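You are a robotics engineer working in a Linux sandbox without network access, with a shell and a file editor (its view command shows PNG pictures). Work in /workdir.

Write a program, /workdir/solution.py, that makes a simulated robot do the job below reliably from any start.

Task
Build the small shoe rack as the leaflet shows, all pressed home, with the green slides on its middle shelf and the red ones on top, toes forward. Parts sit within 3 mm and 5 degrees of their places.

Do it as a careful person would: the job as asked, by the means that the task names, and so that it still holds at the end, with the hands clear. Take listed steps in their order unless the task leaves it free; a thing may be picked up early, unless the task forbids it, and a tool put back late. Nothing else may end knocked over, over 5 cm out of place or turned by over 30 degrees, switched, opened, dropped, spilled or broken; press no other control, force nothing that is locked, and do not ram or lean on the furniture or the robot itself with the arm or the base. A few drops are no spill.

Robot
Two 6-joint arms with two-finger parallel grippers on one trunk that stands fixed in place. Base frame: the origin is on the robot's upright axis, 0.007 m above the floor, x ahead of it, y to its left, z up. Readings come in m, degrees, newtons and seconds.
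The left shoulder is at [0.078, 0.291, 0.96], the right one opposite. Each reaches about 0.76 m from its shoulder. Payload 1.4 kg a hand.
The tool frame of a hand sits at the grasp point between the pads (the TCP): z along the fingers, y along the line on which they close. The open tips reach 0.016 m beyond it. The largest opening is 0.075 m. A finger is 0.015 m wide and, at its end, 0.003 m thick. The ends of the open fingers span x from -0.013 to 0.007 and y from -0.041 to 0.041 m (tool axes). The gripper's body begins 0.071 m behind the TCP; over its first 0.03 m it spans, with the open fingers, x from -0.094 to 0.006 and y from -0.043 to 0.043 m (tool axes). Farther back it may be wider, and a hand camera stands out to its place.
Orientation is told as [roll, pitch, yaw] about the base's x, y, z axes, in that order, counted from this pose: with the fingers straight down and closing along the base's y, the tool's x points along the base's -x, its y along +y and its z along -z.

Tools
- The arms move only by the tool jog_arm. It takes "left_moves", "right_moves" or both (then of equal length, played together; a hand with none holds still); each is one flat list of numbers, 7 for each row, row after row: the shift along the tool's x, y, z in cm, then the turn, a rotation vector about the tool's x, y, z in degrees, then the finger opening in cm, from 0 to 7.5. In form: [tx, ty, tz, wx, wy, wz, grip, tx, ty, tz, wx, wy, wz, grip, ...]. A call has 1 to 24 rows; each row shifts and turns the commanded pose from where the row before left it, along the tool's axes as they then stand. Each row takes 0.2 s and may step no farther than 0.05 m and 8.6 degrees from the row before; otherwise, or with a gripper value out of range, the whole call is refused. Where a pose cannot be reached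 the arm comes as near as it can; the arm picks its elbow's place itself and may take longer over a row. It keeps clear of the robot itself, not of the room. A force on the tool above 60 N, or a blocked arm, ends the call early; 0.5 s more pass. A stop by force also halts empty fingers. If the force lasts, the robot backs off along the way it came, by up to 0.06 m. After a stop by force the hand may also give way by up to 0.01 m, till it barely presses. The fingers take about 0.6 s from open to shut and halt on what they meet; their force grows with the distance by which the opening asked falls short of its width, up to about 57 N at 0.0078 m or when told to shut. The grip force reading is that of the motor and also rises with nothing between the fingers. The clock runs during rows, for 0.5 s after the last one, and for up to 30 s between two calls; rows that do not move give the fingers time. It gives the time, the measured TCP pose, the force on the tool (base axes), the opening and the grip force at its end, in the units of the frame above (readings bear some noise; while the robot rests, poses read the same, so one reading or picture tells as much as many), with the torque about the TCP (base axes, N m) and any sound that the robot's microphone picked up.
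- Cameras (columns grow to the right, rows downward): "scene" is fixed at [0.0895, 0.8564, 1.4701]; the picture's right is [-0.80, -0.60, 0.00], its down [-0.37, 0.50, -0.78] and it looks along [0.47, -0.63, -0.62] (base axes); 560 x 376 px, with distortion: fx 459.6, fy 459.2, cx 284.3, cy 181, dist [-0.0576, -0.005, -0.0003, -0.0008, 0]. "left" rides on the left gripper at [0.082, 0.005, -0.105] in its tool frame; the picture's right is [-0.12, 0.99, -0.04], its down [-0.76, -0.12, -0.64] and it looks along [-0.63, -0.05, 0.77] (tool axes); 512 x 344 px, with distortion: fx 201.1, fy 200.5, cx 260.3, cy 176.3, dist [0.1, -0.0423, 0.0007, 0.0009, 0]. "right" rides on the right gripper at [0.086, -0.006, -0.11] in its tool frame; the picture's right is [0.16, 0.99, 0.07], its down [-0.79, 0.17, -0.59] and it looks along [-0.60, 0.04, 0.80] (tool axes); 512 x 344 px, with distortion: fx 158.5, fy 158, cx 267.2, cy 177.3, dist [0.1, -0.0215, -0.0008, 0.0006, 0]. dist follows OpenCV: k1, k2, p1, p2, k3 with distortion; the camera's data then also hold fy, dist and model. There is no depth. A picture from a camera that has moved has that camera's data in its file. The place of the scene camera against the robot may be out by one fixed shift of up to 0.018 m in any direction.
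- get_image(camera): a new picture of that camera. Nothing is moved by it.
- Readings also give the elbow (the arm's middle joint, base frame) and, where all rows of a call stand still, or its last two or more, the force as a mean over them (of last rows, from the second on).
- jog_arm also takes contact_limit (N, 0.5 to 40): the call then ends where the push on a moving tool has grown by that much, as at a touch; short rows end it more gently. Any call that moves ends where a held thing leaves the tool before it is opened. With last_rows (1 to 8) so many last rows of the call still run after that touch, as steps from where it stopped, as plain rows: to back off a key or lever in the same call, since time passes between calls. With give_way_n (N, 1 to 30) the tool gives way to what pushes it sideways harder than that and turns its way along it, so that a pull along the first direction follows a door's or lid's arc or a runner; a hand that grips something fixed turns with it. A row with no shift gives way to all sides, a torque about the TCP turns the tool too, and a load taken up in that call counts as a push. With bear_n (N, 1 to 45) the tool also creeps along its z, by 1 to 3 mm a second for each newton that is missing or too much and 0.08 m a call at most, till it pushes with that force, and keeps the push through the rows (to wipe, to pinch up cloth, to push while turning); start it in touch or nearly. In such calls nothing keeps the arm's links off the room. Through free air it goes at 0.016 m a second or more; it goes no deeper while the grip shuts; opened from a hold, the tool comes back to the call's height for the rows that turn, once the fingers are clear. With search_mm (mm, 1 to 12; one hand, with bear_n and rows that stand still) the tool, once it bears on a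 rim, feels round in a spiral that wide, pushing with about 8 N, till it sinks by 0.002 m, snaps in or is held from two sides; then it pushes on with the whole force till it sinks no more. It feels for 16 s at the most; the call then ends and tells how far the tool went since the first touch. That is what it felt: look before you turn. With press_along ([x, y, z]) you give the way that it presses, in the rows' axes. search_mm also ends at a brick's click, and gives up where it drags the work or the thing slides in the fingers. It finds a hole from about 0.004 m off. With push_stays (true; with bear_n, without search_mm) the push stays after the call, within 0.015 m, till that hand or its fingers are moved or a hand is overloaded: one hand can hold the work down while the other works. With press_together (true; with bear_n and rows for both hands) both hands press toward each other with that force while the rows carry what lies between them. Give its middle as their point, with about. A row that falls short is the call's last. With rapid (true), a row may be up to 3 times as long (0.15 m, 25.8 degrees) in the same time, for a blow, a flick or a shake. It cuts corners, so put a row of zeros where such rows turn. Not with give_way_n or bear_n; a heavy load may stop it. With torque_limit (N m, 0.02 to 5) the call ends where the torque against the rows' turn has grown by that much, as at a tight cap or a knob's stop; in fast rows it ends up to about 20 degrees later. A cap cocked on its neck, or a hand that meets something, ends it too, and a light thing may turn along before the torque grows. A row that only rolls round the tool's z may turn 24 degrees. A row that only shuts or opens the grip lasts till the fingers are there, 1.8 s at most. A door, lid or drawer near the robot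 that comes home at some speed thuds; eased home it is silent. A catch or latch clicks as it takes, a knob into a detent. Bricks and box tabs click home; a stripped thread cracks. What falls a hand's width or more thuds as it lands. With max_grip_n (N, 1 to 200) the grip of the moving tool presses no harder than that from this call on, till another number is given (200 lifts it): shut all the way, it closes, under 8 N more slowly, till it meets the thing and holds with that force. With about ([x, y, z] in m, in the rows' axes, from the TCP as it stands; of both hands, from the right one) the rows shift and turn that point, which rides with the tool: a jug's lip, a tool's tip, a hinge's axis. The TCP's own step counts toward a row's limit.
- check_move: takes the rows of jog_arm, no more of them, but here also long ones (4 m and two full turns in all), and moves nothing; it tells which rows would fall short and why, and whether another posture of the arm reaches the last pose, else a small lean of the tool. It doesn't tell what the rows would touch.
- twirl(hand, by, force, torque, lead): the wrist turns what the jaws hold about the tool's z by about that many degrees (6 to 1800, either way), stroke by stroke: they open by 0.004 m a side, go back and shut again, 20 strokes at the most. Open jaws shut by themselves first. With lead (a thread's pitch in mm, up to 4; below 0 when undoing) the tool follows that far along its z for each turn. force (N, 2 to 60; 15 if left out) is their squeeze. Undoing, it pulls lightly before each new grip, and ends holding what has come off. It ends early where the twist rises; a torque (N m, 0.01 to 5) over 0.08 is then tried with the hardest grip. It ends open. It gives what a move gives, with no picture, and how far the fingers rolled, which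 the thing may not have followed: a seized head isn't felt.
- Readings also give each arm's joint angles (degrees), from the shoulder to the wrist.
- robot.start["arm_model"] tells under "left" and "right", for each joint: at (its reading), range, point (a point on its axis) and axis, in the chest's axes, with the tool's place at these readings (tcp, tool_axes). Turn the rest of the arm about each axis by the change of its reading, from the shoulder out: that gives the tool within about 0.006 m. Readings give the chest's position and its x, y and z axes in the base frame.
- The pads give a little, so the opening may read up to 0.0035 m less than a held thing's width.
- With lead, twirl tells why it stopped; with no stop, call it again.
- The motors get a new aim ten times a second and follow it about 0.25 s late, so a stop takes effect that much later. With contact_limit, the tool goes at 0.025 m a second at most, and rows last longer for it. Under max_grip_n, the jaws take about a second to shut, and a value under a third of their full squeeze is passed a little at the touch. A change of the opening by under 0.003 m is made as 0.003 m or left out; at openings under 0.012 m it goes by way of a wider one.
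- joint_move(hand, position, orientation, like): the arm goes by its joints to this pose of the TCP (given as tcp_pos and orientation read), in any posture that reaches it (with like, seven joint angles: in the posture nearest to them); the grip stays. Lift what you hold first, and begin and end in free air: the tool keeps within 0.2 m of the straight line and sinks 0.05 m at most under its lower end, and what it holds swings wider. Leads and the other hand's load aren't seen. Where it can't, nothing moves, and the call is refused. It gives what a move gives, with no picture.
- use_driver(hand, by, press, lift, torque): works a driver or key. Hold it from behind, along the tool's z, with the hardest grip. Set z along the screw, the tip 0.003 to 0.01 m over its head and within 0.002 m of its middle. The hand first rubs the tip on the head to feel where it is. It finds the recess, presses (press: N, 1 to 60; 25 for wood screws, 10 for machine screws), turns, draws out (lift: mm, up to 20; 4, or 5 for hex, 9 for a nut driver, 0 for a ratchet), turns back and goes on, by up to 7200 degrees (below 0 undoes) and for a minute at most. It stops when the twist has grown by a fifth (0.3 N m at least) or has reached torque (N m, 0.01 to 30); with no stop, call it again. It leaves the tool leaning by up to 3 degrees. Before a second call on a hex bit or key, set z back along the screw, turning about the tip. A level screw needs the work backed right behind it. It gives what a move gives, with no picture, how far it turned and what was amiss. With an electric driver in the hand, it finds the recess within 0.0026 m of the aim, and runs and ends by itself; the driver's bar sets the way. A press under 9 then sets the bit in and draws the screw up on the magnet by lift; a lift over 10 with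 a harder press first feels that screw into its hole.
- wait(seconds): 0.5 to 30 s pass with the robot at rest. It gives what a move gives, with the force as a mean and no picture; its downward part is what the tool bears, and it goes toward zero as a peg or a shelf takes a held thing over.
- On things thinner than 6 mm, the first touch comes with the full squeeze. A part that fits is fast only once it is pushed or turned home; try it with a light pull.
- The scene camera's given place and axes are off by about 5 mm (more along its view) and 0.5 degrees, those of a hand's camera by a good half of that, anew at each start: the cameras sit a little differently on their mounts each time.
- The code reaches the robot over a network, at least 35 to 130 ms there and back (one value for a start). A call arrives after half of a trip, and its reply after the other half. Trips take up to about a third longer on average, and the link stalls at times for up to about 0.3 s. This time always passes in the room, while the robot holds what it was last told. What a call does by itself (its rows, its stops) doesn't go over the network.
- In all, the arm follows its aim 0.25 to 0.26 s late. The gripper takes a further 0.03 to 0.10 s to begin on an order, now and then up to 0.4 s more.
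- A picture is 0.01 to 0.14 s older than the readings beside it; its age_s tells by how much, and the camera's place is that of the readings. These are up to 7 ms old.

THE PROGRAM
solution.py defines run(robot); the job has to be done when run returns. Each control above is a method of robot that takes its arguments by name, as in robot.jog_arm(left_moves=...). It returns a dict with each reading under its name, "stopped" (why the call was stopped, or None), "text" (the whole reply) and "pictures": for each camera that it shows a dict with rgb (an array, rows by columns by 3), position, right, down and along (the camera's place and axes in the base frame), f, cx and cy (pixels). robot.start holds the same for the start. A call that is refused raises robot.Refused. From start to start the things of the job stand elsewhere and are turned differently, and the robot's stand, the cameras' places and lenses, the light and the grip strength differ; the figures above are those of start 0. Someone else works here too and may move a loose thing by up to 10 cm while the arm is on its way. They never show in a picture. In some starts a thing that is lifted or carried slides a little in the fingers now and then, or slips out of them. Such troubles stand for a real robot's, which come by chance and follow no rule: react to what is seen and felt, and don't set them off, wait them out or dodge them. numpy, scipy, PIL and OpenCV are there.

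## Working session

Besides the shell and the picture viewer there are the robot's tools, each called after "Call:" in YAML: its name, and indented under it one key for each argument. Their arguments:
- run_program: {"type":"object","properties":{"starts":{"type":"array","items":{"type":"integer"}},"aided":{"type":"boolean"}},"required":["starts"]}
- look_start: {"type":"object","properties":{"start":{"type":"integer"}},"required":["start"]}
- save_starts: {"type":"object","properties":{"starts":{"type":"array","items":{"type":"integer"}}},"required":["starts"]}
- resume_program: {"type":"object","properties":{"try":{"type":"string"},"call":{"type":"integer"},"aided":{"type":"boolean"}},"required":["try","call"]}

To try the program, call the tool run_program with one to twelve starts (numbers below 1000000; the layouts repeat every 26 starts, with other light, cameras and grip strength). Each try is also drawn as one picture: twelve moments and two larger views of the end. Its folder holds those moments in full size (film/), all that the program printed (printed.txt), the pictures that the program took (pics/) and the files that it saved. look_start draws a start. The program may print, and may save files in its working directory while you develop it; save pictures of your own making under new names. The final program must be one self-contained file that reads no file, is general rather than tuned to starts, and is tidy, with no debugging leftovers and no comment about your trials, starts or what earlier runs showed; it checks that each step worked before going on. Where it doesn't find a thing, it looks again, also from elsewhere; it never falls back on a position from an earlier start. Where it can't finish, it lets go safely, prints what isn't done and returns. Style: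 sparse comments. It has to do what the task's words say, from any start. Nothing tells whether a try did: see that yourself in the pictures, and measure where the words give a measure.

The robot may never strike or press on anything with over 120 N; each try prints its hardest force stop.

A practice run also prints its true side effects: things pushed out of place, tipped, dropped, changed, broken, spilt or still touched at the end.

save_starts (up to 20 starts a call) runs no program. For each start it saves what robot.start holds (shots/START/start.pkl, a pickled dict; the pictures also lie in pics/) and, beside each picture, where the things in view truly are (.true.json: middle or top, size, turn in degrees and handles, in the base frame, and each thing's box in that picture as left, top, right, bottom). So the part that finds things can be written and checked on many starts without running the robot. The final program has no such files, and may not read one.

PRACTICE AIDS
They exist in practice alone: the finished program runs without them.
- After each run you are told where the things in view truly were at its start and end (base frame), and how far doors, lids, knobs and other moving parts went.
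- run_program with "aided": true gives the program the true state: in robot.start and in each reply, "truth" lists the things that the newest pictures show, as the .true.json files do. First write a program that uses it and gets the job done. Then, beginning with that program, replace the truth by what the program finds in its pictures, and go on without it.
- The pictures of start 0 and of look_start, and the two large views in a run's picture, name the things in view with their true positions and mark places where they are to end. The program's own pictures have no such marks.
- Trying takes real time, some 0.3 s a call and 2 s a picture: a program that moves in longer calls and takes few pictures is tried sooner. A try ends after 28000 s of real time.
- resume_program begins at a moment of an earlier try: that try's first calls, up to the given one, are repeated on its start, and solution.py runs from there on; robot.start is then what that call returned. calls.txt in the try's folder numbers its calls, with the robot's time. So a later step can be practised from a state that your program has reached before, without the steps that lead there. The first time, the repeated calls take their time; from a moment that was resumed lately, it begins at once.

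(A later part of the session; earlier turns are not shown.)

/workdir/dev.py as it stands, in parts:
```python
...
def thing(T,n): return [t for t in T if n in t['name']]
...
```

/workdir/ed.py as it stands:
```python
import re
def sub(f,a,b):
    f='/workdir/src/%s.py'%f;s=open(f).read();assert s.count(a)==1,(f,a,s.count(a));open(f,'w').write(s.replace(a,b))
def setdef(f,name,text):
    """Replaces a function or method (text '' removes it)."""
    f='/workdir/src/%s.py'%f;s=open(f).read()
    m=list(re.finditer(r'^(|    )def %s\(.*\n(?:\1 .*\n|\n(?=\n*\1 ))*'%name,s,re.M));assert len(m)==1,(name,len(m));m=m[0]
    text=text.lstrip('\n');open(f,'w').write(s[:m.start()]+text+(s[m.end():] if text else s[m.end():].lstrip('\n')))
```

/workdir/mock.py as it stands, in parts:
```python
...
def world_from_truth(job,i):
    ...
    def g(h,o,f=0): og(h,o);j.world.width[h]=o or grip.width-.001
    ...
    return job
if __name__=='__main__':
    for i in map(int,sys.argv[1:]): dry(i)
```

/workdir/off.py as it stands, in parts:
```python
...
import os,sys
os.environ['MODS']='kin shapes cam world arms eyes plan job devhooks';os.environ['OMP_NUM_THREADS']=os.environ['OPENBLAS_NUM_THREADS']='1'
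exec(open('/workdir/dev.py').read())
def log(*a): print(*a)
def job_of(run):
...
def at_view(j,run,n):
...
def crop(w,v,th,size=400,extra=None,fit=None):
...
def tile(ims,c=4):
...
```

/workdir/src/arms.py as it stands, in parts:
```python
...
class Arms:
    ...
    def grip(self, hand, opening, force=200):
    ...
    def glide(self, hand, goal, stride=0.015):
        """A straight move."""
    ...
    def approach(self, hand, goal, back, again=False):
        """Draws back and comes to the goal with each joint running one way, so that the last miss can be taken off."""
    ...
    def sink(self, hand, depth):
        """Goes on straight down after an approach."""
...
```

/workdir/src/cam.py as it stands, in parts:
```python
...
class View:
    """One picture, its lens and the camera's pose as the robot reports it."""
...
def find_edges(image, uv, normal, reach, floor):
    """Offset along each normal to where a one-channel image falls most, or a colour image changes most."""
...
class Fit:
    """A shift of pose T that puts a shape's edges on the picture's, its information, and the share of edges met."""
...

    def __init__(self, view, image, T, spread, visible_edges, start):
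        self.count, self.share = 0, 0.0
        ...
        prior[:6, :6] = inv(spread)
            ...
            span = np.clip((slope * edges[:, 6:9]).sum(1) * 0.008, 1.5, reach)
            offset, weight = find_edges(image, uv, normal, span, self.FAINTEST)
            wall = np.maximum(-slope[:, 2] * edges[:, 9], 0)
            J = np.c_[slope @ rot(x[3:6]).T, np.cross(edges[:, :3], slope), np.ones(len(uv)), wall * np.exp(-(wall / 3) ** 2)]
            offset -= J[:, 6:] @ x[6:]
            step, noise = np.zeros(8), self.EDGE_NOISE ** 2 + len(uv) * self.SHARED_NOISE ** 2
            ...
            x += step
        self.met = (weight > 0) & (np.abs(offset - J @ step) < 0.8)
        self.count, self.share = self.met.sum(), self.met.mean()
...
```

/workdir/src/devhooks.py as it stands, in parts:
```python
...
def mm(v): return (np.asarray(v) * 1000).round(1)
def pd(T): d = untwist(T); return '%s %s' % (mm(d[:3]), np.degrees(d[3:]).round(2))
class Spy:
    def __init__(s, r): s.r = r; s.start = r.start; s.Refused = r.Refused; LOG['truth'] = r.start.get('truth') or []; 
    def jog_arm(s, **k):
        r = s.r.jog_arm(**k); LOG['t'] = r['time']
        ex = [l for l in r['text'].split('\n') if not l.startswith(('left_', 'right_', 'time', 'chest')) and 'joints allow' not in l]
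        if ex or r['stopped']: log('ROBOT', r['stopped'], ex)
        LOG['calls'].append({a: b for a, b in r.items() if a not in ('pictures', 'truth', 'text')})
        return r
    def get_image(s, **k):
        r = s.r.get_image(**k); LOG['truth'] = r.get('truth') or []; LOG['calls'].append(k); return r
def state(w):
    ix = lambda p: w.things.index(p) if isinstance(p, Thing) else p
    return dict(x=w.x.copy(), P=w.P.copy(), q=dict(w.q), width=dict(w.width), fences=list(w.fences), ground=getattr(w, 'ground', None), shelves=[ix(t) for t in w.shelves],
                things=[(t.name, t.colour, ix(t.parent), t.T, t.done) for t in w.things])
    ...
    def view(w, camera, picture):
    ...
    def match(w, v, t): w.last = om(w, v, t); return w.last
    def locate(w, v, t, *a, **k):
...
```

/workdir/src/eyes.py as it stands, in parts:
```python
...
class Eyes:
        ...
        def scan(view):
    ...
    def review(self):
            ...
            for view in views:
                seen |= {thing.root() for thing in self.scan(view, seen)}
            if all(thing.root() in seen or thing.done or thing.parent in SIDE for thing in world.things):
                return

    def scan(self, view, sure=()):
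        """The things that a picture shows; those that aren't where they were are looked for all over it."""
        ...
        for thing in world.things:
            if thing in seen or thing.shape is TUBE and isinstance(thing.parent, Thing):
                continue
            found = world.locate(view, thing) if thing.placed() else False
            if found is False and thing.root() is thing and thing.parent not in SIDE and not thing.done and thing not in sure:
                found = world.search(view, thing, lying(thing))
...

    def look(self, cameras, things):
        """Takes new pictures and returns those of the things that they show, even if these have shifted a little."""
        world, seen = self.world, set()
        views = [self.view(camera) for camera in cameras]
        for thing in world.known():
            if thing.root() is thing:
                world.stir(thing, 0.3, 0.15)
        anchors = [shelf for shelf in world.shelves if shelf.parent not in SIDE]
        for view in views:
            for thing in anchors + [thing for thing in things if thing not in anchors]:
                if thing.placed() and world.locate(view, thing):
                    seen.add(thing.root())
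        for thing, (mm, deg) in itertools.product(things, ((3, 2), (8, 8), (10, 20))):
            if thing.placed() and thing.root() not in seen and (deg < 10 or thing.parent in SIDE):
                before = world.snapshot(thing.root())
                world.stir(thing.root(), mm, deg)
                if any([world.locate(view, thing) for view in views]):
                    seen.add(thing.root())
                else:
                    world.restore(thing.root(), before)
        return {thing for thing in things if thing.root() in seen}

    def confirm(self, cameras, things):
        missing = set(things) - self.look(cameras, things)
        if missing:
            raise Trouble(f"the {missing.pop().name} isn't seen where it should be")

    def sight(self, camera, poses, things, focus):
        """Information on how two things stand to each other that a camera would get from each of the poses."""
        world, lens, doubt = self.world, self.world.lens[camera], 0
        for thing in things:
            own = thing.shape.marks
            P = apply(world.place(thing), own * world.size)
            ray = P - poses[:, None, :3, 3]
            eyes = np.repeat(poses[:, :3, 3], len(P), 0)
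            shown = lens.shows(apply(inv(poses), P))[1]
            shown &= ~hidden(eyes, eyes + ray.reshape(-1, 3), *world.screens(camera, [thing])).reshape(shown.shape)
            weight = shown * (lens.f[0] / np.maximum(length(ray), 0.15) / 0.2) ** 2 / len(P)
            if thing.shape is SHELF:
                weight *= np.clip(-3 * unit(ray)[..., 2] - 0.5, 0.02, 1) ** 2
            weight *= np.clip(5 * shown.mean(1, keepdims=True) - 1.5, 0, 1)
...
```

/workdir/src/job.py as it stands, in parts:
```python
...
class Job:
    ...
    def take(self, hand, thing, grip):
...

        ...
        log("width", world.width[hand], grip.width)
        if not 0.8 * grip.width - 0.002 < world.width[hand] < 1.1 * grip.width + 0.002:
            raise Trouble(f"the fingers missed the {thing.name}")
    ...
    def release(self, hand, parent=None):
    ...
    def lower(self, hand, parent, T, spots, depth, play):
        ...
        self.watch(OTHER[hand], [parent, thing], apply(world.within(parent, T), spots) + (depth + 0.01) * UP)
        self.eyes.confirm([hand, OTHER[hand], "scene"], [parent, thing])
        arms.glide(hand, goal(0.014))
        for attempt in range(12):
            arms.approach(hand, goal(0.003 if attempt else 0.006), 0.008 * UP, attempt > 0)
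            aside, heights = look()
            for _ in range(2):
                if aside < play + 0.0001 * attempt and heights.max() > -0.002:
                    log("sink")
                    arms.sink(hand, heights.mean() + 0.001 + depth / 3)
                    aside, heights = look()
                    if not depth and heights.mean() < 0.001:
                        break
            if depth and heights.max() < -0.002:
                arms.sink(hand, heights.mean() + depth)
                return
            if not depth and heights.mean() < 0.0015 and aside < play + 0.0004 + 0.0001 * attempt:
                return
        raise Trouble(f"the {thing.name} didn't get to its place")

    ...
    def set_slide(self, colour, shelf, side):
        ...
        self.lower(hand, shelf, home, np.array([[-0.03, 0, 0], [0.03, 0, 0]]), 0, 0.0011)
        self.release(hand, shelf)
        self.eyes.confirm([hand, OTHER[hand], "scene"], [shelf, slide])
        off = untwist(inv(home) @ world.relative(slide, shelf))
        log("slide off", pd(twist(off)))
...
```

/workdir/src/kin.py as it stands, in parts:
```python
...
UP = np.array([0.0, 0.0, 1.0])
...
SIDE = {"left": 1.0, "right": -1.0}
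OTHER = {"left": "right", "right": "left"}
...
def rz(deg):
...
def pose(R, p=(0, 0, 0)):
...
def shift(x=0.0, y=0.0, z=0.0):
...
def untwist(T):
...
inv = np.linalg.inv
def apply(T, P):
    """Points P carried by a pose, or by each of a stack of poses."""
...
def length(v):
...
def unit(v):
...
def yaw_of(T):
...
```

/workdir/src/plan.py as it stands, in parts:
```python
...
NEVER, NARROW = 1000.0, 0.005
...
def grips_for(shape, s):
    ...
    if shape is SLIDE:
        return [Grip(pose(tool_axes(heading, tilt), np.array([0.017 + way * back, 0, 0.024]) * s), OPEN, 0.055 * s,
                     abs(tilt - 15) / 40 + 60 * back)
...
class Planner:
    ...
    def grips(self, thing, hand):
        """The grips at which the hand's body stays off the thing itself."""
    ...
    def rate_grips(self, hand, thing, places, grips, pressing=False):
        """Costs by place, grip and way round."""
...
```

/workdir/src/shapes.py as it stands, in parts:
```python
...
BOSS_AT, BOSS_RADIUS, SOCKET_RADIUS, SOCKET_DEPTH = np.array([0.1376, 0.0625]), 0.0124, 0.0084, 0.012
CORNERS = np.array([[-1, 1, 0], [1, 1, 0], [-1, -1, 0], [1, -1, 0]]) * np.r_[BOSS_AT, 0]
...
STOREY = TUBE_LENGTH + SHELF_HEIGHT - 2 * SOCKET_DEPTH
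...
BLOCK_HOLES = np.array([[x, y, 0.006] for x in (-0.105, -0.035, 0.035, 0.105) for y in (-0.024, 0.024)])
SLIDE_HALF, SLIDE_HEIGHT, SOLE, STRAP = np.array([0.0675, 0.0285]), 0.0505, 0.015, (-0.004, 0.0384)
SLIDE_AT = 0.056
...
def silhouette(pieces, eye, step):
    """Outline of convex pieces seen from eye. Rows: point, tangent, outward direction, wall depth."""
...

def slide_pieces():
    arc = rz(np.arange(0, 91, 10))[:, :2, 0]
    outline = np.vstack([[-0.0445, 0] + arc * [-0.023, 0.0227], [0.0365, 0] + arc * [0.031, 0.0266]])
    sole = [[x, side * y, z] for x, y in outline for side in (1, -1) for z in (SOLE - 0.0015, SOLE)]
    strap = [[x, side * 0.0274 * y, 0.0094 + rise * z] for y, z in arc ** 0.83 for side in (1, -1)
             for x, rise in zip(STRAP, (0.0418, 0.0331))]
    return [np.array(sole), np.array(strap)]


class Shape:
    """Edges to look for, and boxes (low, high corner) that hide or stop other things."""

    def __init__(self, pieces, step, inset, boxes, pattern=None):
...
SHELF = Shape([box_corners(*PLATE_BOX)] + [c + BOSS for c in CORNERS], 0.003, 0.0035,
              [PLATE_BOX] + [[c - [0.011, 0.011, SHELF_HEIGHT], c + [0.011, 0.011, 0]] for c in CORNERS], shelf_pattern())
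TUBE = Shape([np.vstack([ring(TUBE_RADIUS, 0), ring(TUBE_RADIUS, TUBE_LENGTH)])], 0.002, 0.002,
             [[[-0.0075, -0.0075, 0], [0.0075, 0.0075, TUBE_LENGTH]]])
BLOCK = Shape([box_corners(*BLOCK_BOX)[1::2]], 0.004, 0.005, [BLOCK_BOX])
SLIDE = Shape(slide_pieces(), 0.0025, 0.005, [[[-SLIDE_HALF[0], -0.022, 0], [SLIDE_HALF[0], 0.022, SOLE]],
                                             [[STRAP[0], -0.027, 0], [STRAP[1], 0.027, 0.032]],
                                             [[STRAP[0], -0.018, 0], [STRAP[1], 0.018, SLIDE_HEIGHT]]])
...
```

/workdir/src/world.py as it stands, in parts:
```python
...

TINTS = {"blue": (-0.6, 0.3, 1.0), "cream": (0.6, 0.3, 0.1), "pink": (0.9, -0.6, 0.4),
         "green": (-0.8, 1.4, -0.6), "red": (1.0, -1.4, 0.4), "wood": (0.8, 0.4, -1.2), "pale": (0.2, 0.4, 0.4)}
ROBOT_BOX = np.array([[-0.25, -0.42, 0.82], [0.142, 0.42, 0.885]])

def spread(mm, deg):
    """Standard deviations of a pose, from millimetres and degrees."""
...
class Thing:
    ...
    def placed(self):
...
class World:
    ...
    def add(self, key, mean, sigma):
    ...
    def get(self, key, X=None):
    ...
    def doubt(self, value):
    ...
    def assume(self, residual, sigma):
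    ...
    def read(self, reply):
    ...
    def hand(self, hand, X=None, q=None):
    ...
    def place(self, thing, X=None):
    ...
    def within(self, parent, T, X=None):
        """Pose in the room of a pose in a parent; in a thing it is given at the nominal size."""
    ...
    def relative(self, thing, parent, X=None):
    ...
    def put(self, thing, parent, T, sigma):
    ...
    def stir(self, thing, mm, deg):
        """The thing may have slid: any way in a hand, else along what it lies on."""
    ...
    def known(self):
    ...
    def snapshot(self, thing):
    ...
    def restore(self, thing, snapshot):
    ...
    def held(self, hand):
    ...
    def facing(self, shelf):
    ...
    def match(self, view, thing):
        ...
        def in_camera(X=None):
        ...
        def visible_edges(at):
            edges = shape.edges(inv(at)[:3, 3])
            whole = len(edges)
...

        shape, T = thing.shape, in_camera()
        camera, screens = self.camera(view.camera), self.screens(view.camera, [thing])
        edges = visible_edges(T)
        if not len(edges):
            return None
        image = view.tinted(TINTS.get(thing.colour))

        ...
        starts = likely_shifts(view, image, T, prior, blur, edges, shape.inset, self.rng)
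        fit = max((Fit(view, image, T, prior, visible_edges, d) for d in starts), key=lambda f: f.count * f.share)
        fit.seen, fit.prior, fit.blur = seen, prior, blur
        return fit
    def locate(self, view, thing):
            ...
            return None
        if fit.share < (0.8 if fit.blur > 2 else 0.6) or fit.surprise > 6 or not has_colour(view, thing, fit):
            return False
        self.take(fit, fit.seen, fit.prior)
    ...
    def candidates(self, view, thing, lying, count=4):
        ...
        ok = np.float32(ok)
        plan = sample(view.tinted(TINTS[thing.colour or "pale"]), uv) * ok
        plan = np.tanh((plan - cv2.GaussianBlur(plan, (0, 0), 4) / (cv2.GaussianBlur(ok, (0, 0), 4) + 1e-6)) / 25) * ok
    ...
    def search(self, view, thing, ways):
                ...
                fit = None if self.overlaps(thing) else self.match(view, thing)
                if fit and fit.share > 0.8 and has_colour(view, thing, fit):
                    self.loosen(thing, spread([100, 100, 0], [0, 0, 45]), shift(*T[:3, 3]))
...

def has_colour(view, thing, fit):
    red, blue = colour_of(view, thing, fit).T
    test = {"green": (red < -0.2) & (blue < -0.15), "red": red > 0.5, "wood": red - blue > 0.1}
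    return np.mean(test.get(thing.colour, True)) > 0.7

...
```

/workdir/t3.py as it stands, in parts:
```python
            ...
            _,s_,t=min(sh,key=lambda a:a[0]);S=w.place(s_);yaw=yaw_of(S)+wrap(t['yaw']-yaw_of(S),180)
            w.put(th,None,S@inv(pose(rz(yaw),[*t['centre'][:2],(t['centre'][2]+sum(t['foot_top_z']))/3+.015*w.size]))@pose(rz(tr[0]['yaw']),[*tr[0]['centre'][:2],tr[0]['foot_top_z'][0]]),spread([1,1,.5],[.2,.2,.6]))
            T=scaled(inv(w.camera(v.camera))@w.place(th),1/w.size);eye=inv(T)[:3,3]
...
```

View /workdir/v/a.png

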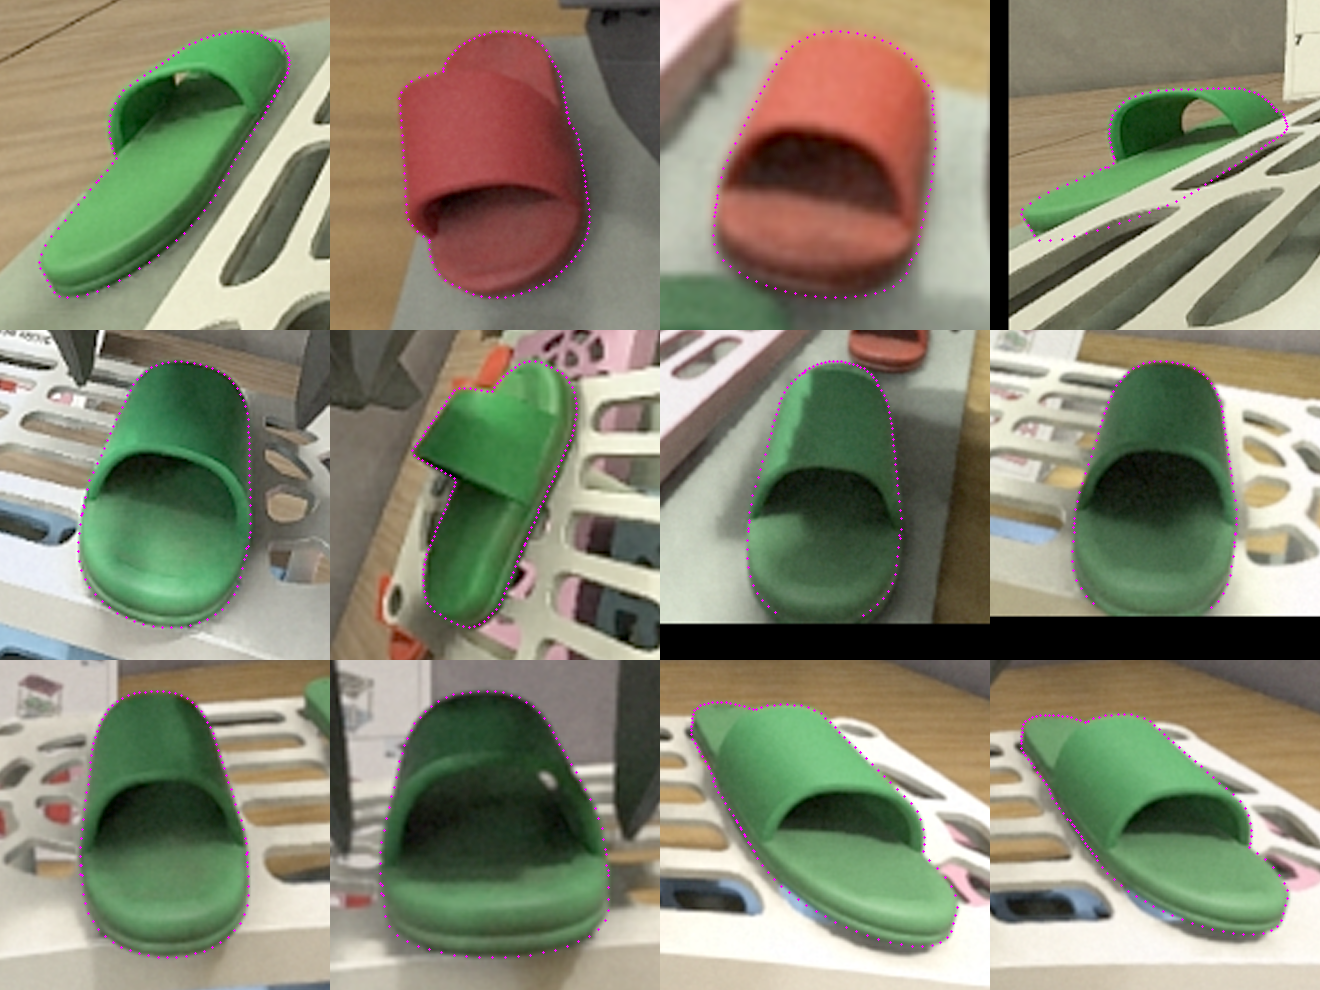

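```bash
cd /workdir && cp -r src old/src4 && grep -n "SOLE\|STRAP\|SLIDE_H" src/*.py | cut -c1-110; python - <<'E'
from ed import *
setdef('shapes','slide_pieces','''
def slide_pieces():
    """Heel, toe and strap."""
    arc = rz(np.arange(0, 111, 10))[:, :2, 0]
    layers = (([0.0034, 0.0011, 0.007], 0), ([0.0152, 0.0122, 0.0154], 0), ([0.0177, 0.0147, 0.0179], 0.0038))
    sole = [[[x, side * y, np.interp(x, [-0.067, 0.03, 0.067], heights)] for heights, inset in layers for side in (1, -1)
             for x, y in [*([at, 0] + arc * [np.sign(at) * (long - inset), wide - inset]), (-0.02, 0.0237 - inset)]]
            for at, long, wide in ((-0.0421, 0.025, 0.0232), (0.0383, 0.0284, 0.0269))]
    strap = [[x, side * 0.0279 * y, 0.0049 + rise * z] for y, z in np.abs(arc[:10]) ** 0.8 for side in (1, -1)
             for x, rise in zip(STRAP, (0.0453, 0.0368))]
    return [np.array(piece) for piece in sole + [strap]]
''')
sub('shapes','(-0.004, 0.0384)','(-0.0038, 0.0376)')
setdef('shapes','edges','''
    def edges(self, eye, squash=1.0):
        if self.pattern is not None and eye[2] > 0.12 * length(eye):
            return self.pattern
        return silhouette([piece * [1, squash, 1] for piece in self.pieces], eye, self.step)
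''')
sub('world','''TINTS = {"blue": (-0.6, 0.3, 1.0), "cream": (0.6, 0.3, 0.1), "pink": (0.9, -0.6, 0.4),
         "green": (-0.8, 1.4, -0.6), "red": (1.0, -1.4, 0.4), "wood": (0.8, 0.4, -1.2), "pale": (0.2, 0.4, 0.4)}
''','')
sub('cam','''pictures

''','''pictures

TINTS = {"blue": (-0.6, 0.3, 1.0), "cream": (0.6, 0.3, 0.1), "pink": (0.9, -0.6, 0.4),
         "green": (-0.8, 1.4, -0.6), "red": (1.0, -0.9, -0.1), "wood": (0.8, 0.4, -1.2), "pale": (0.2, 0.4, 0.4)}
VIVID = ("green", "red")

''')
setdef('cam','tinted','''
    def tinted(self, colour):
        """How much of a colour each pixel has; for a vivid one, whatever the shade."""
        if colour is None:
            return self.soft
        image = self.soft @ np.float32(TINTS[colour])
        return 300 * image / (self.soft.sum(2) + 30) if colour in VIVID else image
''')
sub('cam','def __init__(self, view, image, T, spread, visible_edges, start):','def __init__(self, view, image, T, spread, visible_edges, start, coarse=False):')
sub('cam','''span, self.FAINTEST)
''','''span, self.FAINTEST)
            if coarse:
                offset += 0.3 + find_edges(view.soft, uv + (offset[:, None] + 0.3) * normal, normal, 0 * span + 1.5, self.FAINTEST)[0]
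''')
sub('world','view.tinted(TINTS.get(thing.colour))','view.tinted(thing.colour)')
sub('world','view.tinted(TINTS[thing.colour or "pale"])','view.tinted(thing.colour or "pale")')
sub('world','''        fit = max((Fit(view, image, T, prior, visible_edges, d) for d in starts), key=lambda f: f.count * f.share)
''','''        fits = [Fit(view, image, T, prior, visible_edges, start, thing.colour in VIVID) for start in starts]
        fit = max(fits, key=lambda fit: fit.count * fit.share)
''')
sub('world','shape.edges(inv(at)[:3, 3])','shape.edges(inv(at)[:3, 3], squash)')
sub('world','''        shape, T = thing.shape, in_camera()
''','''        shape, T = thing.shape, in_camera()
        squash = min(self.width.get(thing.parent, 1) / (SLIDE_WIDTH * self.size), 1) if shape is SLIDE else 1
''')
sub('shapes','SLIDE_HALF, SLIDE_HEIGHT, SOLE, STRAP = np.array([0.0675, 0.0285]), 0.0505, 0.015,','SLIDE_HALF, SLIDE_WIDTH, SLIDE_HEIGHT, SOLE, STRAP = 0.0675, 0.056, 0.0505, 0.015,')
sub('shapes','[-SLIDE_HALF[0], -0.022, 0], [SLIDE_HALF[0],','[-SLIDE_HALF, -0.022, 0], [SLIDE_HALF,')
sub('plan','0.055 * s','SLIDE_WIDTH * s')
sub('job','0.8 * grip.width - 0.002','0.75 * grip.width - 0.002')
E
cat > /tmp/a.py <<'E'
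exec(open('off.py').read())
ims=[]
for run,k,ns in(('027_start16',5,(127,128,129,130,131,133,134,137,138)),('027_start11',None,(130,131,132))):
    j=job_of(run);w=j.world;keep=None
    for n in ns:
        v=at_view(j,run,n);th=w.held('left') or w.held('right')
        if keep is None: keep=k0=w.relative(th,th.parent)
        w.put(th,th.parent,keep,spread(1.5,1.5))
        for s in w.shelves: w.locate(v,s)
        r=w.locate(v,th);f=w.match(v,th);keep=w.relative(th,th.parent);print(n,v.camera,r,f and (f.count,round(f.share,2)),pd(inv(k0)@keep));ims.append(crop(w,v,th,330,fit=f))
tile(ims)
run='027_start0';j=job_of(run);w=j.world;th=w.things[14]
for n in (48,50,52,54):
  for st in ((.3,.15),(1,.7),(3,2)):
    V=[at_view(j,run,n),at_view(j,run,n+1)];w.stir(th,*st)
    for v in V:
        for s in w.shelves: w.locate(v,s)
    o=[]
    for v in V: f=w.match(v,th);o.append((w.locate(v,th),round(float(f.share),2)))
    print(n,st,o,mm(w.place(th)[:3,3]-min(apply(w.place(w.shelves[0]),CORNERS*w.size),key=lambda c:length(c-w.place(th)[:3,3]))))
E
python /tmp/a.py
```

```text
src/shapes.py:14:SLIDE_HALF, SLIDE_HEIGHT, SOLE, STRAP = np.array([0.0675, 0.0285]), 0.0505, 0.015, (-0.004, 0
src/shapes.py:87:    sole = [[x, side * y, z] for x, y in outline for side in (1, -1) for z in (SOLE - 0.0015,
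src/shapes.py:89:             for x, rise in zip(STRAP, (0.0418, 0.0331))]
src/shapes.py:119:SLIDE = Shape(slide_pieces(), 0.0025, 0.005, [[[-SLIDE_HALF[0], -0.022, 0], [SLIDE_HALF[0], 
src/shapes.py:120:                                             [[STRAP[0], -0.027, 0], [STRAP[1], 0.027, 0.032
src/shapes.py:121:                                             [[STRAP[0], -0.018, 0], [STRAP[1], 0.018, SLIDE
127 right True (np.int64(51), np.float64(0.93)) [-0.9 -0.   1.7] [ 0.04 -0.15  0.67]
128 right True (np.int64(46), np.float64(0.82)) [-1.6 -0.2  2. ] [-0.25 -0.7   0.73]
129 right True (np.int64(43), np.float64(0.75)) [-1.6 -0.2  1.8] [-0.52 -0.93  0.74]
130 right True (np.int64(40), np.float64(0.71)) [-1.5 -0.2  1.8] [-0.41 -1.2   0.73]
131 left True (np.int64(83), np.float64(0.92)) [-3.  -1.1  0.5] [0.61 0.07 1.11]
133 right True (np.int64(52), np.float64(0.91)) [-2.9 -0.3  1.4] [-0.33 -0.7   0.89]
134 left True (np.int64(72), np.float64(0.91)) [-3.4 -0.6  1.1] [ 0.05 -0.18  0.52]
137 right True (np.int64(53), np.float64(0.91)) [-3.  -0.2  1.5] [-0.16 -0.3   0.74]
138 left True (np.int64(73), np.float64(0.86)) [-4.  -0.7  1.1] [0.43 0.09 0.56]
130 left False (np.int64(32), np.float64(0.74)) [-0. -0.  0.] [ 0.  0. -0.]
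131 left False (np.int64(37), np.float64(0.84)) [-0. -0.  0.] [0. 0. 0.]
132 left True (np.int64(37), np.float64(0.86)) [-1.4 -1.   2.2] [-0.57 -1.89 -1.07]
48 (0.3, 0.15) [(True, 0.94), (False, 0.57)] [-1.3  0.4  2.2]
48 (1, 0.7) [(True, 0.95), (True, 0.63)] [-1.1  0.2  1.8]
48 (3, 2) [(True, 0.96), (True, 0.66)] [-1.2  0.3  1.8]
50 (0.3, 0.15) [(True, 0.95), (False, 0.41)] [-0.1 -1.1  5.5]
50 (1, 0.7) [(True, 0.94), (False, 0.4)] [-0.2 -1.   5.5]
50 (3, 2) [(True, 0.87), (False, 0.47)] [-0.2 -1.   5.5]
52 (0.3, 0.15) [(True, 0.96), (False, 0.55)] [0.8 0.3 4.3]
52 (1, 0.7) [(True, 0.96), (False, 0.55)] [0.8 0.3 4.4]
52 (3, 2) [(True, 0.92), (False, 0.51)] [0.7 0.3 4.4]
54 (0.3, 0.15) [(True, 0.93), (False, 0.42)] [-0.8  0.3 -2.3]
54 (1, 0.7) [(True, 0.94), (True, 0.76)] [-2.4  1.2 -2.9]
54 (3, 2) [(True, 0.93), (True, 0.85)] [-3.3  1.7 -3.1]
```

View /workdir/v/a.png

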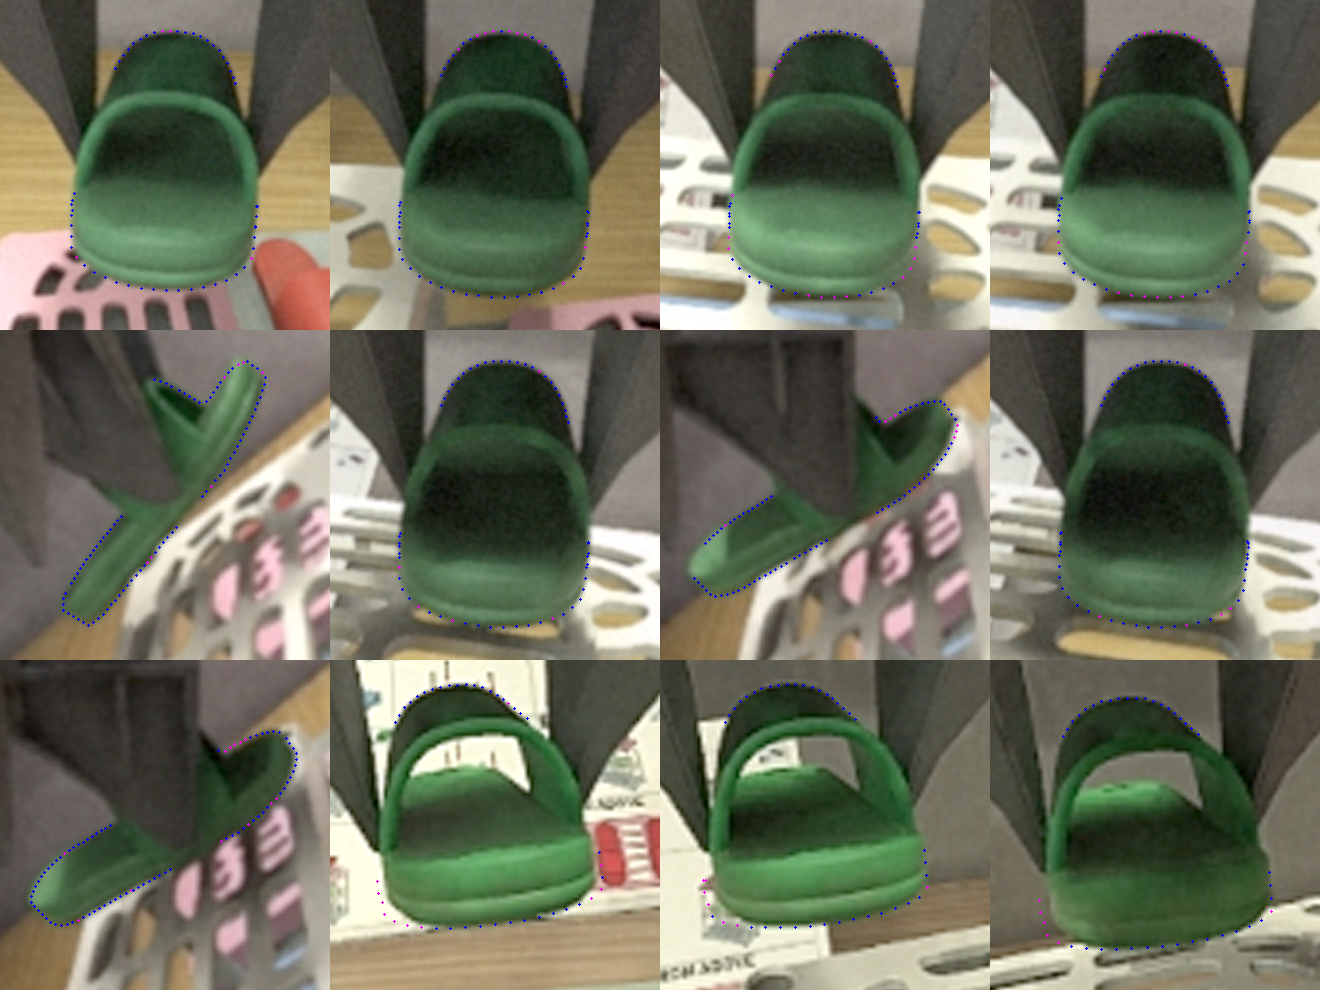

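```bash
cd /workdir && cat > t5.py <<'E'
exec(open('off.py').read())
S=[]
for run in ['023_start0','023_start11','023_start16','027_start0','027_start11','027_start16','018_start4','018_start0']:
    j=job_of(run);w=j.world;c=0
    for f in sorted(glob.glob(f'runs/{run}/v*.pkl'))[12:110]:
        n=int(f[-7:-4]);v=at_view(j,run,n);th=w.held('left') or w.held('right')
        if not th or th.shape is not TUBE: continue
        c+=1
        if v.camera==th.parent and c%4: continue
        w.stir(th,1,.7)
        for s in w.shelves: w.locate(v,s)
        S.append((run,n,w,v,th,w.snapshot(th)))
def mk(l,c,lg=False):
    def tinted(v,col):
        im=100*np.log(v.soft+20) if lg else v.soft;u=unit(np.float32([1,1,1] if lg else [1,.98,.85]));L=(im@u)[...,None]*u
        return l*L+c*(im-L)
    return tinted
for a in((1,1),(.6,2),(.4,2.5),(1,1,1),(.6,2,1),(.4,2.5,1),(.2,3,1)):
    View.tinted=mk(*a);R={'own':[],'other':[],'scene':[]};bad=[]
    for run,n,w,v,th,sn in S:
        at_view(type('J',(),dict(world=w)),run,n);w.restore(th,sn);f=w.match(v,th)
        if f: R['scene' if v.camera=='scene' else 'own' if v.camera==th.parent else 'other'].append(f.share)
        if run=='027_start0' and n in(46,49,51,53,55): bad.append('%.2f/%.1f'%(f.share,1000*length(f.shift[:2])))
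    print(a,{k:(len(r),np.percentile(r,[3,10,25,50]).round(2).tolist()) for k,r in R.items()},bad,flush=True)
E
timeout 570 python t5.py
```

```text
(1, 1) {'own': (55, [0.69, 0.78, 0.82, 0.92]), 'other': (165, [0.52, 0.76, 0.81, 0.87]), 'scene': (21, [0.74, 0.77, 0.8, 0.85])} ['0.68/1.7', '0.77/2.7', '0.85/2.1', '0.77/2.4', '0.70/1.1']
(0.6, 2) {'own': (55, [0.88, 0.91, 0.94, 0.96]), 'other': (165, [0.53, 0.79, 0.84, 0.91]), 'scene': (21, [0.8, 0.83, 0.88, 0.91])} ['0.78/2.0', '0.69/2.3', '0.82/2.1', '0.93/2.9', '0.71/0.9']
(0.4, 2.5) {'own': (55, [0.86, 0.88, 0.91, 0.95]), 'other': (165, [0.55, 0.78, 0.86, 0.91]), 'scene': (21, [0.81, 0.82, 0.85, 0.89])} ['0.82/1.9', '0.67/1.3', '0.71/1.8', '0.76/2.3', '0.74/0.7']
(1, 1, 1) {'own': (55, [0.68, 0.72, 0.81, 0.92]), 'other': (165, [0.56, 0.72, 0.78, 0.85]), 'scene': (21, [0.73, 0.76, 0.84, 0.87])} ['0.60/1.6', '0.85/2.9', '0.90/2.3', '0.75/2.5', '0.75/1.0']
(0.6, 2, 1) {'own': (55, [0.77, 0.83, 0.88, 0.97]), 'other': (165, [0.56, 0.73, 0.8, 0.88]), 'scene': (21, [0.78, 0.83, 0.85, 0.9])} ['0.60/1.6', '0.80/2.7', '0.82/2.3', '0.78/2.6', '0.85/1.8']
(0.4, 2.5, 1) {'own': (55, [0.76, 0.81, 0.89, 0.97]), 'other': (165, [0.53, 0.72, 0.82, 0.88]), 'scene': (21, [0.76, 0.81, 0.82, 0.87])} ['0.61/1.6', '0.71/1.3', '0.87/2.1', '0.86/3.0', '0.79/1.6']
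(0.2, 3, 1) {'own': (55, [0.73, 0.78, 0.84, 0.93]), 'other': (165, [0.51, 0.71, 0.77, 0.84]), 'scene': (21, [0.72, 0.74, 0.76, 0.86])} ['0.62/1.7', '0.66/0.5', '0.64/0.7', '0.81/2.6', '0.73/1.9']
```

```bash
cd /workdir && python - <<'E'
from ed import *
sub('cam','''            return self.soft
''','''            return 2 * self.soft - 1.4 * (self.soft @ IVORY)[..., None] * IVORY
''')
sub('cam','''VIVID = ("green", "red")
''','''VIVID, IVORY = ("green", "red"), np.float32([0.61, 0.6, 0.518])
''')
sub('cam','for a vivid one, whatever the shade."""','for a vivid one, whatever the shade. With no colour: less shade, more hue."""')
E
cat > /tmp/a.py <<'E'
exec(open('off.py').read())
run='027_start0';j=job_of(run);w=j.world;th=w.things[14]
def rel(X=None): return w.relative(th,w.shelves[0],X)[...,:3,3]
for n in (45,48,50,52,54):
  for st,order in (((1,.7),1),((3,2),1),((3,2),-1)):
    V=[at_view(j,run,n),at_view(j,run,n+1)][::order];w.stir(th,*st)
    for v in V:
        for s in w.shelves: w.locate(v,s)
    o=[]
    for v in V: f=w.match(v,th);o.append((w.locate(v,th),round(float(f.share),2),mm(np.sqrt(np.linalg.eigvalsh(w.doubt(rel))))))
    print(n,st,o,mm(w.place(th)[:3,3]-min(apply(w.place(w.shelves[0]),CORNERS*w.size),key=lambda c:length(c-w.place(th)[:3,3]))),np.degrees(w.place(th)[:2,2]).round(1))
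  b=[t for t in v.truth if 'blue' in t['name']][0];t=min([t for t in v.truth if 'short' in t['name']],key=lambda t:length(t['centre'][:2]-w.place(th)[:2,3]))
  print('true',t,mm(np.subtract(t['centre'],b['centre'])),'est',mm(apply(w.place(th),TUBE.middle*w.size)-apply(w.place(w.shelves[0]),SHELF.middle*w.size)),b['yaw'],yaw_of(w.place(w.shelves[0])).round(1),b['foot_top_z'],b['size'])
E
python /tmp/a.py
```

```text
45 (1, 0.7) [(True, 0.96, array([0.4, 0.5, 1.1])), (False, 0.5, array([0.4, 0.5, 1.1]))] [-1.3  0.5 29.3] [ 0.8 -0.3]
45 (3, 2) [(True, 0.98, array([0.4, 0.5, 1.2])), (True, 0.9, array([0.3, 0.4, 0.6]))] [-2.8  1.5 31.1] [ 3.7 -2. ]
45 (3, 2) [(True, 0.9, array([0.5, 0.8, 3.7])), (True, 1.0, array([0.3, 0.4, 0.6]))] [-3.   1.6 31.1] [ 3.8 -2.2]
true {'name': 'short tube', 'centre': [0.604, 0.209, 0.865], 'size': [0.015, 0.015, 0.122], 'yaw': -147.0, 'tilt': 4, 'foot_top_z': [0.803, 0.926]} [ 57. 133. 106.] est [ 58.1 132.8 105.9] -89.0 -88.6 [0.744, 0.773] [0.288, 0.144, 0.029]
48 (1, 0.7) [(True, 0.92, array([0.4, 0.5, 1.1])), (True, 0.66, array([0.3, 0.4, 0.7]))] [-2.6  1.   1.4] [ 2.3 -1.2]
48 (3, 2) [(True, 0.93, array([0.4, 0.5, 1.3])), (True, 0.84, array([0.3, 0.4, 0.7]))] [-3.6  1.8  2.1] [ 3.6 -2. ]
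48 (3, 2) [(True, 0.88, array([0.5, 1. , 3.7])), (True, 0.89, array([0.4, 0.5, 0.6]))] [-4.   1.8  1.3] [ 3.8 -2.1]
true {'name': 'short tube', 'centre': [0.604, 0.209, 0.838], 'size': [0.015, 0.015, 0.122], 'yaw': -147.0, 'tilt': 4, 'foot_top_z': [0.776, 0.899]} [ 57. 133.  79.] est [ 57.  133.   76.2] -89.0 -88.6 [0.744, 0.773] [0.288, 0.144, 0.029]
50 (1, 0.7) [(True, 0.95, array([0.3, 0.4, 1. ])), (False, 0.43, array([0.3, 0.4, 1. ]))] [-0.3 -1.   5.5] [0.6 0. ]
50 (3, 2) [(True, 0.91, array([0.4, 0.4, 1.2])), (False, 0.49, array([0.4, 0.4, 1.2]))] [-0.3 -1.   5.5] [ 0.7 -0.1]
50 (3, 2) [(True, 0.92, array([0.4, 0.8, 3.7])), (True, 0.95, array([0.3, 0.4, 0.5]))] [-2.2  0.1  7.5] [ 3.6 -1.8]
true {'name': 'short tube', 'centre': [0.605, 0.207, 0.841], 'size': [0.015, 0.015, 0.122], 'yaw': -147.0, 'tilt': 4, 'foot_top_z': [0.78, 0.903]} [ 58. 131.  82.] est [ 58.5 131.8  82.4] -89.0 -88.6 [0.744, 0.773] [0.288, 0.144, 0.029]
52 (1, 0.7) [(True, 0.95, array([0.3, 0.4, 1. ])), (False, 0.57, array([0.3, 0.4, 1. ]))] [0.7 0.3 4.4] [ 0.6 -0.3]
52 (3, 2) [(True, 0.93, array([0.3, 0.5, 1.2])), (True, 0.8, array([0.3, 0.4, 0.6]))] [-2.4  2.1  2.9] [ 4.3 -2.6]
52 (3, 2) [(True, 0.93, array([0.4, 0.8, 3.7])), (True, 0.9, array([0.3, 0.4, 0.7]))] [-1.8  1.6  0.1] [ 3.6 -2.1]
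true {'name': 'short tube', 'centre': [0.606, 0.209, 0.84], 'size': [0.015, 0.015, 0.122], 'yaw': -147.0, 'tilt': 4, 'foot_top_z': [0.779, 0.902]} [ 59. 133.  81.] est [ 58.9 133.   75. ] -89.0 -88.6 [0.744, 0.773] [0.288, 0.144, 0.029]
54 (1, 0.7) [(True, 0.94, array([0.3, 0.7, 2.1])), (True, 0.86, array([0.3, 0.5, 0.7]))] [-2.4  1.2 -2.9] [ 2.8 -1.6]
54 (3, 2) [(True, 0.96, array([0.4, 0.9, 4. ])), (True, 0.93, array([0.3, 0.5, 0.7]))] [-3.1  1.7 -3. ] [ 3.7 -2.3]
54 (3, 2) [(True, 0.92, array([0.5, 3.2, 3.9])), (True, 0.94, array([0.3, 0.5, 0.7]))] [-3.1  1.7 -2.9] [ 3.7 -2.3]
true {'name': 'short tube', 'centre': [0.605, 0.209, 0.834], 'size': [0.015, 0.015, 0.122], 'yaw': -147.0, 'tilt': 4, 'foot_top_z': [0.772, 0.895]} [ 58. 133.  75.] est [ 57.8 132.8  72. ] -89.0 -88.6 [0.744, 0.773] [0.288, 0.144, 0.029]
```

```bash
cd /workdir && python - <<'E'
from ed import *
setdef('eyes','look','''
    def look(self, cameras, things):
        """Takes new pictures and returns the things that they show, even if these have shifted a little."""
        world, seen, denied = self.world, set(), set()
        views = [self.view(camera) for camera in cameras]
        for thing in world.known():
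            if thing.root() is thing:
                world.stir(thing, 0.3, 0.3 if thing.parent in SIDE else 0.15)
        anchors = [shelf for shelf in world.shelves if shelf.parent not in SIDE]
        for group in (anchors, [thing for thing in things if thing not in anchors]):
            for view, thing in itertools.product(views, group):
                found = world.locate(view, thing) if thing.placed() else None
                if found:
                    seen |= {thing, thing.root()}
                elif found is False:
                    denied.add((view, thing))
        for thing in things:
            doubted = any((view, thing) in denied for view in views)
            if doubted and (thing.root() not in seen or thing.parent in SIDE or thing.shape is SLIDE):
                if self.follow(thing, sorted(views, key=lambda view: (view, thing) not in denied)):
                    seen |= {thing, thing.root()}
        return seen

    def follow(self, thing, views):
        """Looks ever farther round a thing's place, and keeps the place on which the pictures agree best."""
        world, root = self.world, thing.root()
        before = world.snapshot(root)
        best = 0, before
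        for n, (mm, deg) in enumerate([(0, 0), (3, 2), (8, 8)] + [(10, 20)] * (thing.parent in SIDE)):
            world.stir(root, mm, deg)
            fits = [world.locate(view, thing) and thing.fit for view in views]
            merit = 0.85 ** n * sum(fit.share ** 4 for fit in fits if fit)
            if merit > best[0]:
                best = merit, world.snapshot(root)
            world.restore(root, before)
            if False not in fits:
                break
        world.restore(root, best[1])
        return best[0] > 0
''')
sub('eyes','''    def confirm(self, cameras, things):
        missing = set(things) - self.look(cameras, things)
''','''    def confirm(self, cameras, things):
        missing = {thing.root() if thing.parent is self.world.block else thing for thing in things} - self.look(cameras, things)
''')
sub('eyes','if thing in seen or thing.shape is TUBE and isinstance(thing.parent, Thing):','if thing in seen or thing.shape is TUBE and (thing.done or thing.parent is world.block):')
sub('eyes','if found is False and thing.root() is thing and thing.parent not in SIDE','if found is False and thing.parent not in SIDE')
sub('eyes','''                seen |= {thing.root() for thing in self.scan(view, seen)}
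            if all(thing.root() in seen or thing.done or thing.parent in SIDE for thing in world.things):''','''                seen |= self.scan(view, seen | {thing.root() for thing in seen})
            if all(thing in seen or thing.done or thing.parent in (*SIDE, world.block) for thing in world.things):''')
sub('world','or not has_colour(view, thing, fit):\n            return False','or colour_share(view, thing, fit) < 0.5:\n            return False')
sub('world','and has_colour(view, thing, fit):','and colour_share(view, thing, fit) > 0.7:')
sub('world','def has_colour(','def colour_share(')
sub('world','True)) > 0.7','True))')
sub('shapes','layers = (([0.0034, 0.0011, 0.007], 0), ([0.0152, 0.0122, 0.0154], 0), ([0.0177, 0.0147, 0.0179], 0.0038))',
 'under, over = np.array([0.0024, 0.0003, 0.0058]), np.array([0.0152, 0.0122, 0.0154])\n    layers = (under, 0.0014), (under + 0.0025, 0), (over, 0), (over + 0.0025, 0.0038)')
sub('cam','np.abs(offset - J @ step) < 0.8)','np.abs(offset - J @ step) < np.maximum(0.0005 * length(slope), 0.8))')
sub('job','''        self.eyes.confirm([hand, OTHER[hand], "scene"], [parent, thing])
        arms.glide(hand, goal(0.014))
        for attempt in range(12):
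            arms.approach(hand, goal(0.003 if attempt else 0.006), 0.008 * UP, attempt > 0)
            aside, heights = look()
            for _ in range(2):
                if aside < play + 0.0001 * attempt and heights.max() > -0.002:
                    log("sink")
                    arms.sink(hand, heights.mean() + 0.001 + depth / 3)
                    aside, heights = look()
                    if not depth and heights.mean() < 0.001:
                        break
            if depth and heights.max() < -0.002:
                arms.sink(hand, heights.mean() + depth)
                return
            if not depth and heights.mean() < 0.0015 and aside < play + 0.0004 + 0.0001 * attempt:
                return
''','''        attempts = itertools.count()
        for _ in range(4):
            world.stir(thing, 2, 2.5)
            self.eyes.confirm([OTHER[hand], hand, "scene"], [parent, thing])
            arms.glide(hand, goal(0.014))
            for n in range(6):
                allowed = play + 0.00007 * next(attempts)
                arms.approach(hand, goal(0.003 if n else 0.006), 0.008 * UP, n > 0)
                (aside, heights), free = look(), arms.force[hand][2]
                for _ in range(4):
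                    if aside > allowed and heights.max() > -0.002 or arms.force[hand][2] > free + 7:
                        break
                    log("sink")
                    arms.sink(hand, heights.mean() + 0.001 + depth * (0.33 if heights.max() > -0.002 else 0.8))
                    aside, heights = look()
                    if heights.max() < -depth / 2 if depth else heights.mean() < 0.001 and aside < allowed + 0.0004:
                        return
                    if not depth and heights.mean() < 0.001:
                        break
                if arms.force[hand][2] > free + 7:
                    break
            arms.glide(hand, shift(z=0.02 - heights.min()) @ world.hand(hand), 0.008)
''')
sub('job','''        self.release(hand, shelf)
''','''        self.release(hand, shelf)
        world.assume(lambda X: untwist(inv(home) @ world.relative(slide, shelf, X))[:, 2:5], spread(0.4, 0.5)[2:5])
''')
sub('devhooks',"'time', 'chest'))","'time', 'chest', 'stops so', 'stopped'))")
E
cat > t2.py <<'E'
exec(open('mock.py').read().split("if __name__")[0])
def to_pink(i):
    job=Job(type('R',(),dict(start=start(i))));world_from_truth(job,i);w=job.world;b,c,p=w.shelves
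    for k,t in enumerate(w.tubes): w.put(t,(b,c)[k//4],shift(*CORNERS[k%4]-SOCKET_DEPTH*UP),spread(1,1));t.done=True
    w.put(c,b,w.facing(b)@shift(z=STOREY),spread(1,1))
    for s,k in zip(w.slides,(1,-1)): w.put(s,c,pose(rz(-90),(k*SLIDE_AT,0,0)),spread(1,1));s.done=True
    return job,w.within(c,shift(z=STOREY))
if __name__=='__main__':
  for i in map(int,sys.argv[1:]):
    job,goal=to_pink(i);P=job.planner;p=job.world.shelves[2];o=[]
    for h in SIDE:
        G=P.grips(p,h);c=P.rate_grips(h,p,goal,G,True).min(1);c0=P.rate_grips(h,p,job.world.place(p),G).min(1)
        kind=np.array(['edge' if abs(g.T[2,1])>.7 else 'rib' if g.cost>=12 else 'rim' for g in G])
        o+=[h[0]+' '+' '.join('%s %d/%d'%(k,((c<NEVER)&(kind==k)).sum(),((c+c0<NEVER)&(kind==k)).sum()) for k in('rim','edge','rib'))]
    print(i,goal[:3,3].round(3),yaw_of(goal).round(),o)
E
timeout 500 python t2.py $(seq 0 25)
```

```text
0 [0.548 0.076 1.028] -88.0 ['l rim 0/0 edge 27/0 rib 8/8', 'r rim 0/0 edge 25/0 rib 0/0']
1 [0.575 0.02  1.033] -112.0 ['l rim 0/0 edge 32/0 rib 4/0', 'r rim 0/0 edge 19/0 rib 0/0']
2 [ 0.568 -0.034  1.066] -93.0 ['l rim 0/0 edge 27/0 rib 0/0', 'r rim 0/0 edge 25/0 rib 1/1']
3 [0.536 0.178 1.062] -82.0 ['l rim 0/0 edge 27/0 rib 11/0', 'r rim 0/0 edge 24/0 rib 0/0']
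4 [0.597 0.027 1.054] -93.0 ['l rim 0/0 edge 31/0 rib 0/0', 'r rim 0/0 edge 25/0 rib 0/0']
5 [ 0.532 -0.069  1.043] -99.0 ['l rim 0/0 edge 27/0 rib 1/0', 'r rim 0/0 edge 25/0 rib 7/5']
6 [0.426 0.019 1.042] -100.0 ['l rim 1/0 edge 25/0 rib 16/0', 'r rim 4/0 edge 14/0 rib 6/6']
7 [ 0.552 -0.068  1.027] -71.0 ['l rim 0/0 edge 18/0 rib 0/0', 'r rim 0/0 edge 32/0 rib 10/0']
8 [ 0.487 -0.008  1.041] -110.0 ['l rim 0/0 edge 31/0 rib 10/1', 'r rim 3/0 edge 13/0 rib 2/0']
9 [0.478 0.017 1.051] -105.0 ['l rim 0/0 edge 29/0 rib 11/0', 'r rim 1/0 edge 15/0 rib 2/0']
10 [0.468 0.098 1.054] -85.0 ['l rim 2/0 edge 23/0 rib 14/0', 'r rim 0/0 edge 23/0 rib 1/0']
11 [0.473 0.004 1.044] -92.0 ['l rim 1/0 edge 25/0 rib 9/0', 'r rim 2/0 edge 21/0 rib 7/5']
12 [ 0.505 -0.05   1.065] -76.0 ['l rim 0/0 edge 19/0 rib 0/0', 'r rim 0/0 edge 31/0 rib 9/0']
13 [ 0.532 -0.005  1.059] -103.0 ['l rim 0/0 edge 31/0 rib 4/0', 'r rim 0/0 edge 19/0 rib 0/0']
14 [ 0.536 -0.182  1.073] -91.0 ['l rim 0/0 edge 21/0 rib 0/0', 'r rim 0/0 edge 31/0 rib 11/0']
15 [0.54  0.143 1.019] -91.0 ['l rim 0/0 edge 31/0 rib 15/15', 'r rim 0/0 edge 24/0 rib 0/0']
16 [ 0.502 -0.034  1.037] -99.0 ['l rim 0/0 edge 27/0 rib 6/0', 'r rim 2/2 edge 20/0 rib 7/0']
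17 [0.442 0.171 1.049] -93.0 ['l rim 0/0 edge 14/0 rib 21/0', 'r rim 0/0 edge 19/0 rib 0/0']
18 [0.486 0.059 1.063] -95.0 ['l rim 0/0 edge 27/0 rib 11/0', 'r rim 0/0 edge 19/0 rib 0/0']
19 [ 0.501 -0.133  1.04 ] -105.0 ['l rim 0/0 edge 27/0 rib 0/0', 'r rim 4/0 edge 21/0 rib 14/7']
20 [ 0.581 -0.169  1.054] -88.0 ['l rim 0/0 edge 22/0 rib 0/0', 'r rim 0/0 edge 31/0 rib 7/0']
21 [0.434 0.135 1.047] -74.0 ['l rim 6/0 edge 13/0 rib 17/0', 'r rim 0/0 edge 25/0 rib 2/2']
22 [0.455 0.172 1.041] -80.0 ['l rim 3/0 edge 13/0 rib 19/0', 'r rim 0/0 edge 25/0 rib 0/0']
23 [0.537 0.07  1.066] -97.0 ['l rim 0/0 edge 31/0 rib 7/0', 'r rim 0/0 edge 19/0 rib 0/0']
24 [0.468 0.116 1.061] -97.0 ['l rim 0/0 edge 28/0 rib 17/0', 'r rim 0/0 edge 19/0 rib 0/0']
25 [0.516 0.111 1.052] -106.0 ['l rim 0/0 edge 31/0 rib 13/1', 'r rim 0/0 edge 14/0 rib 0/0']
```

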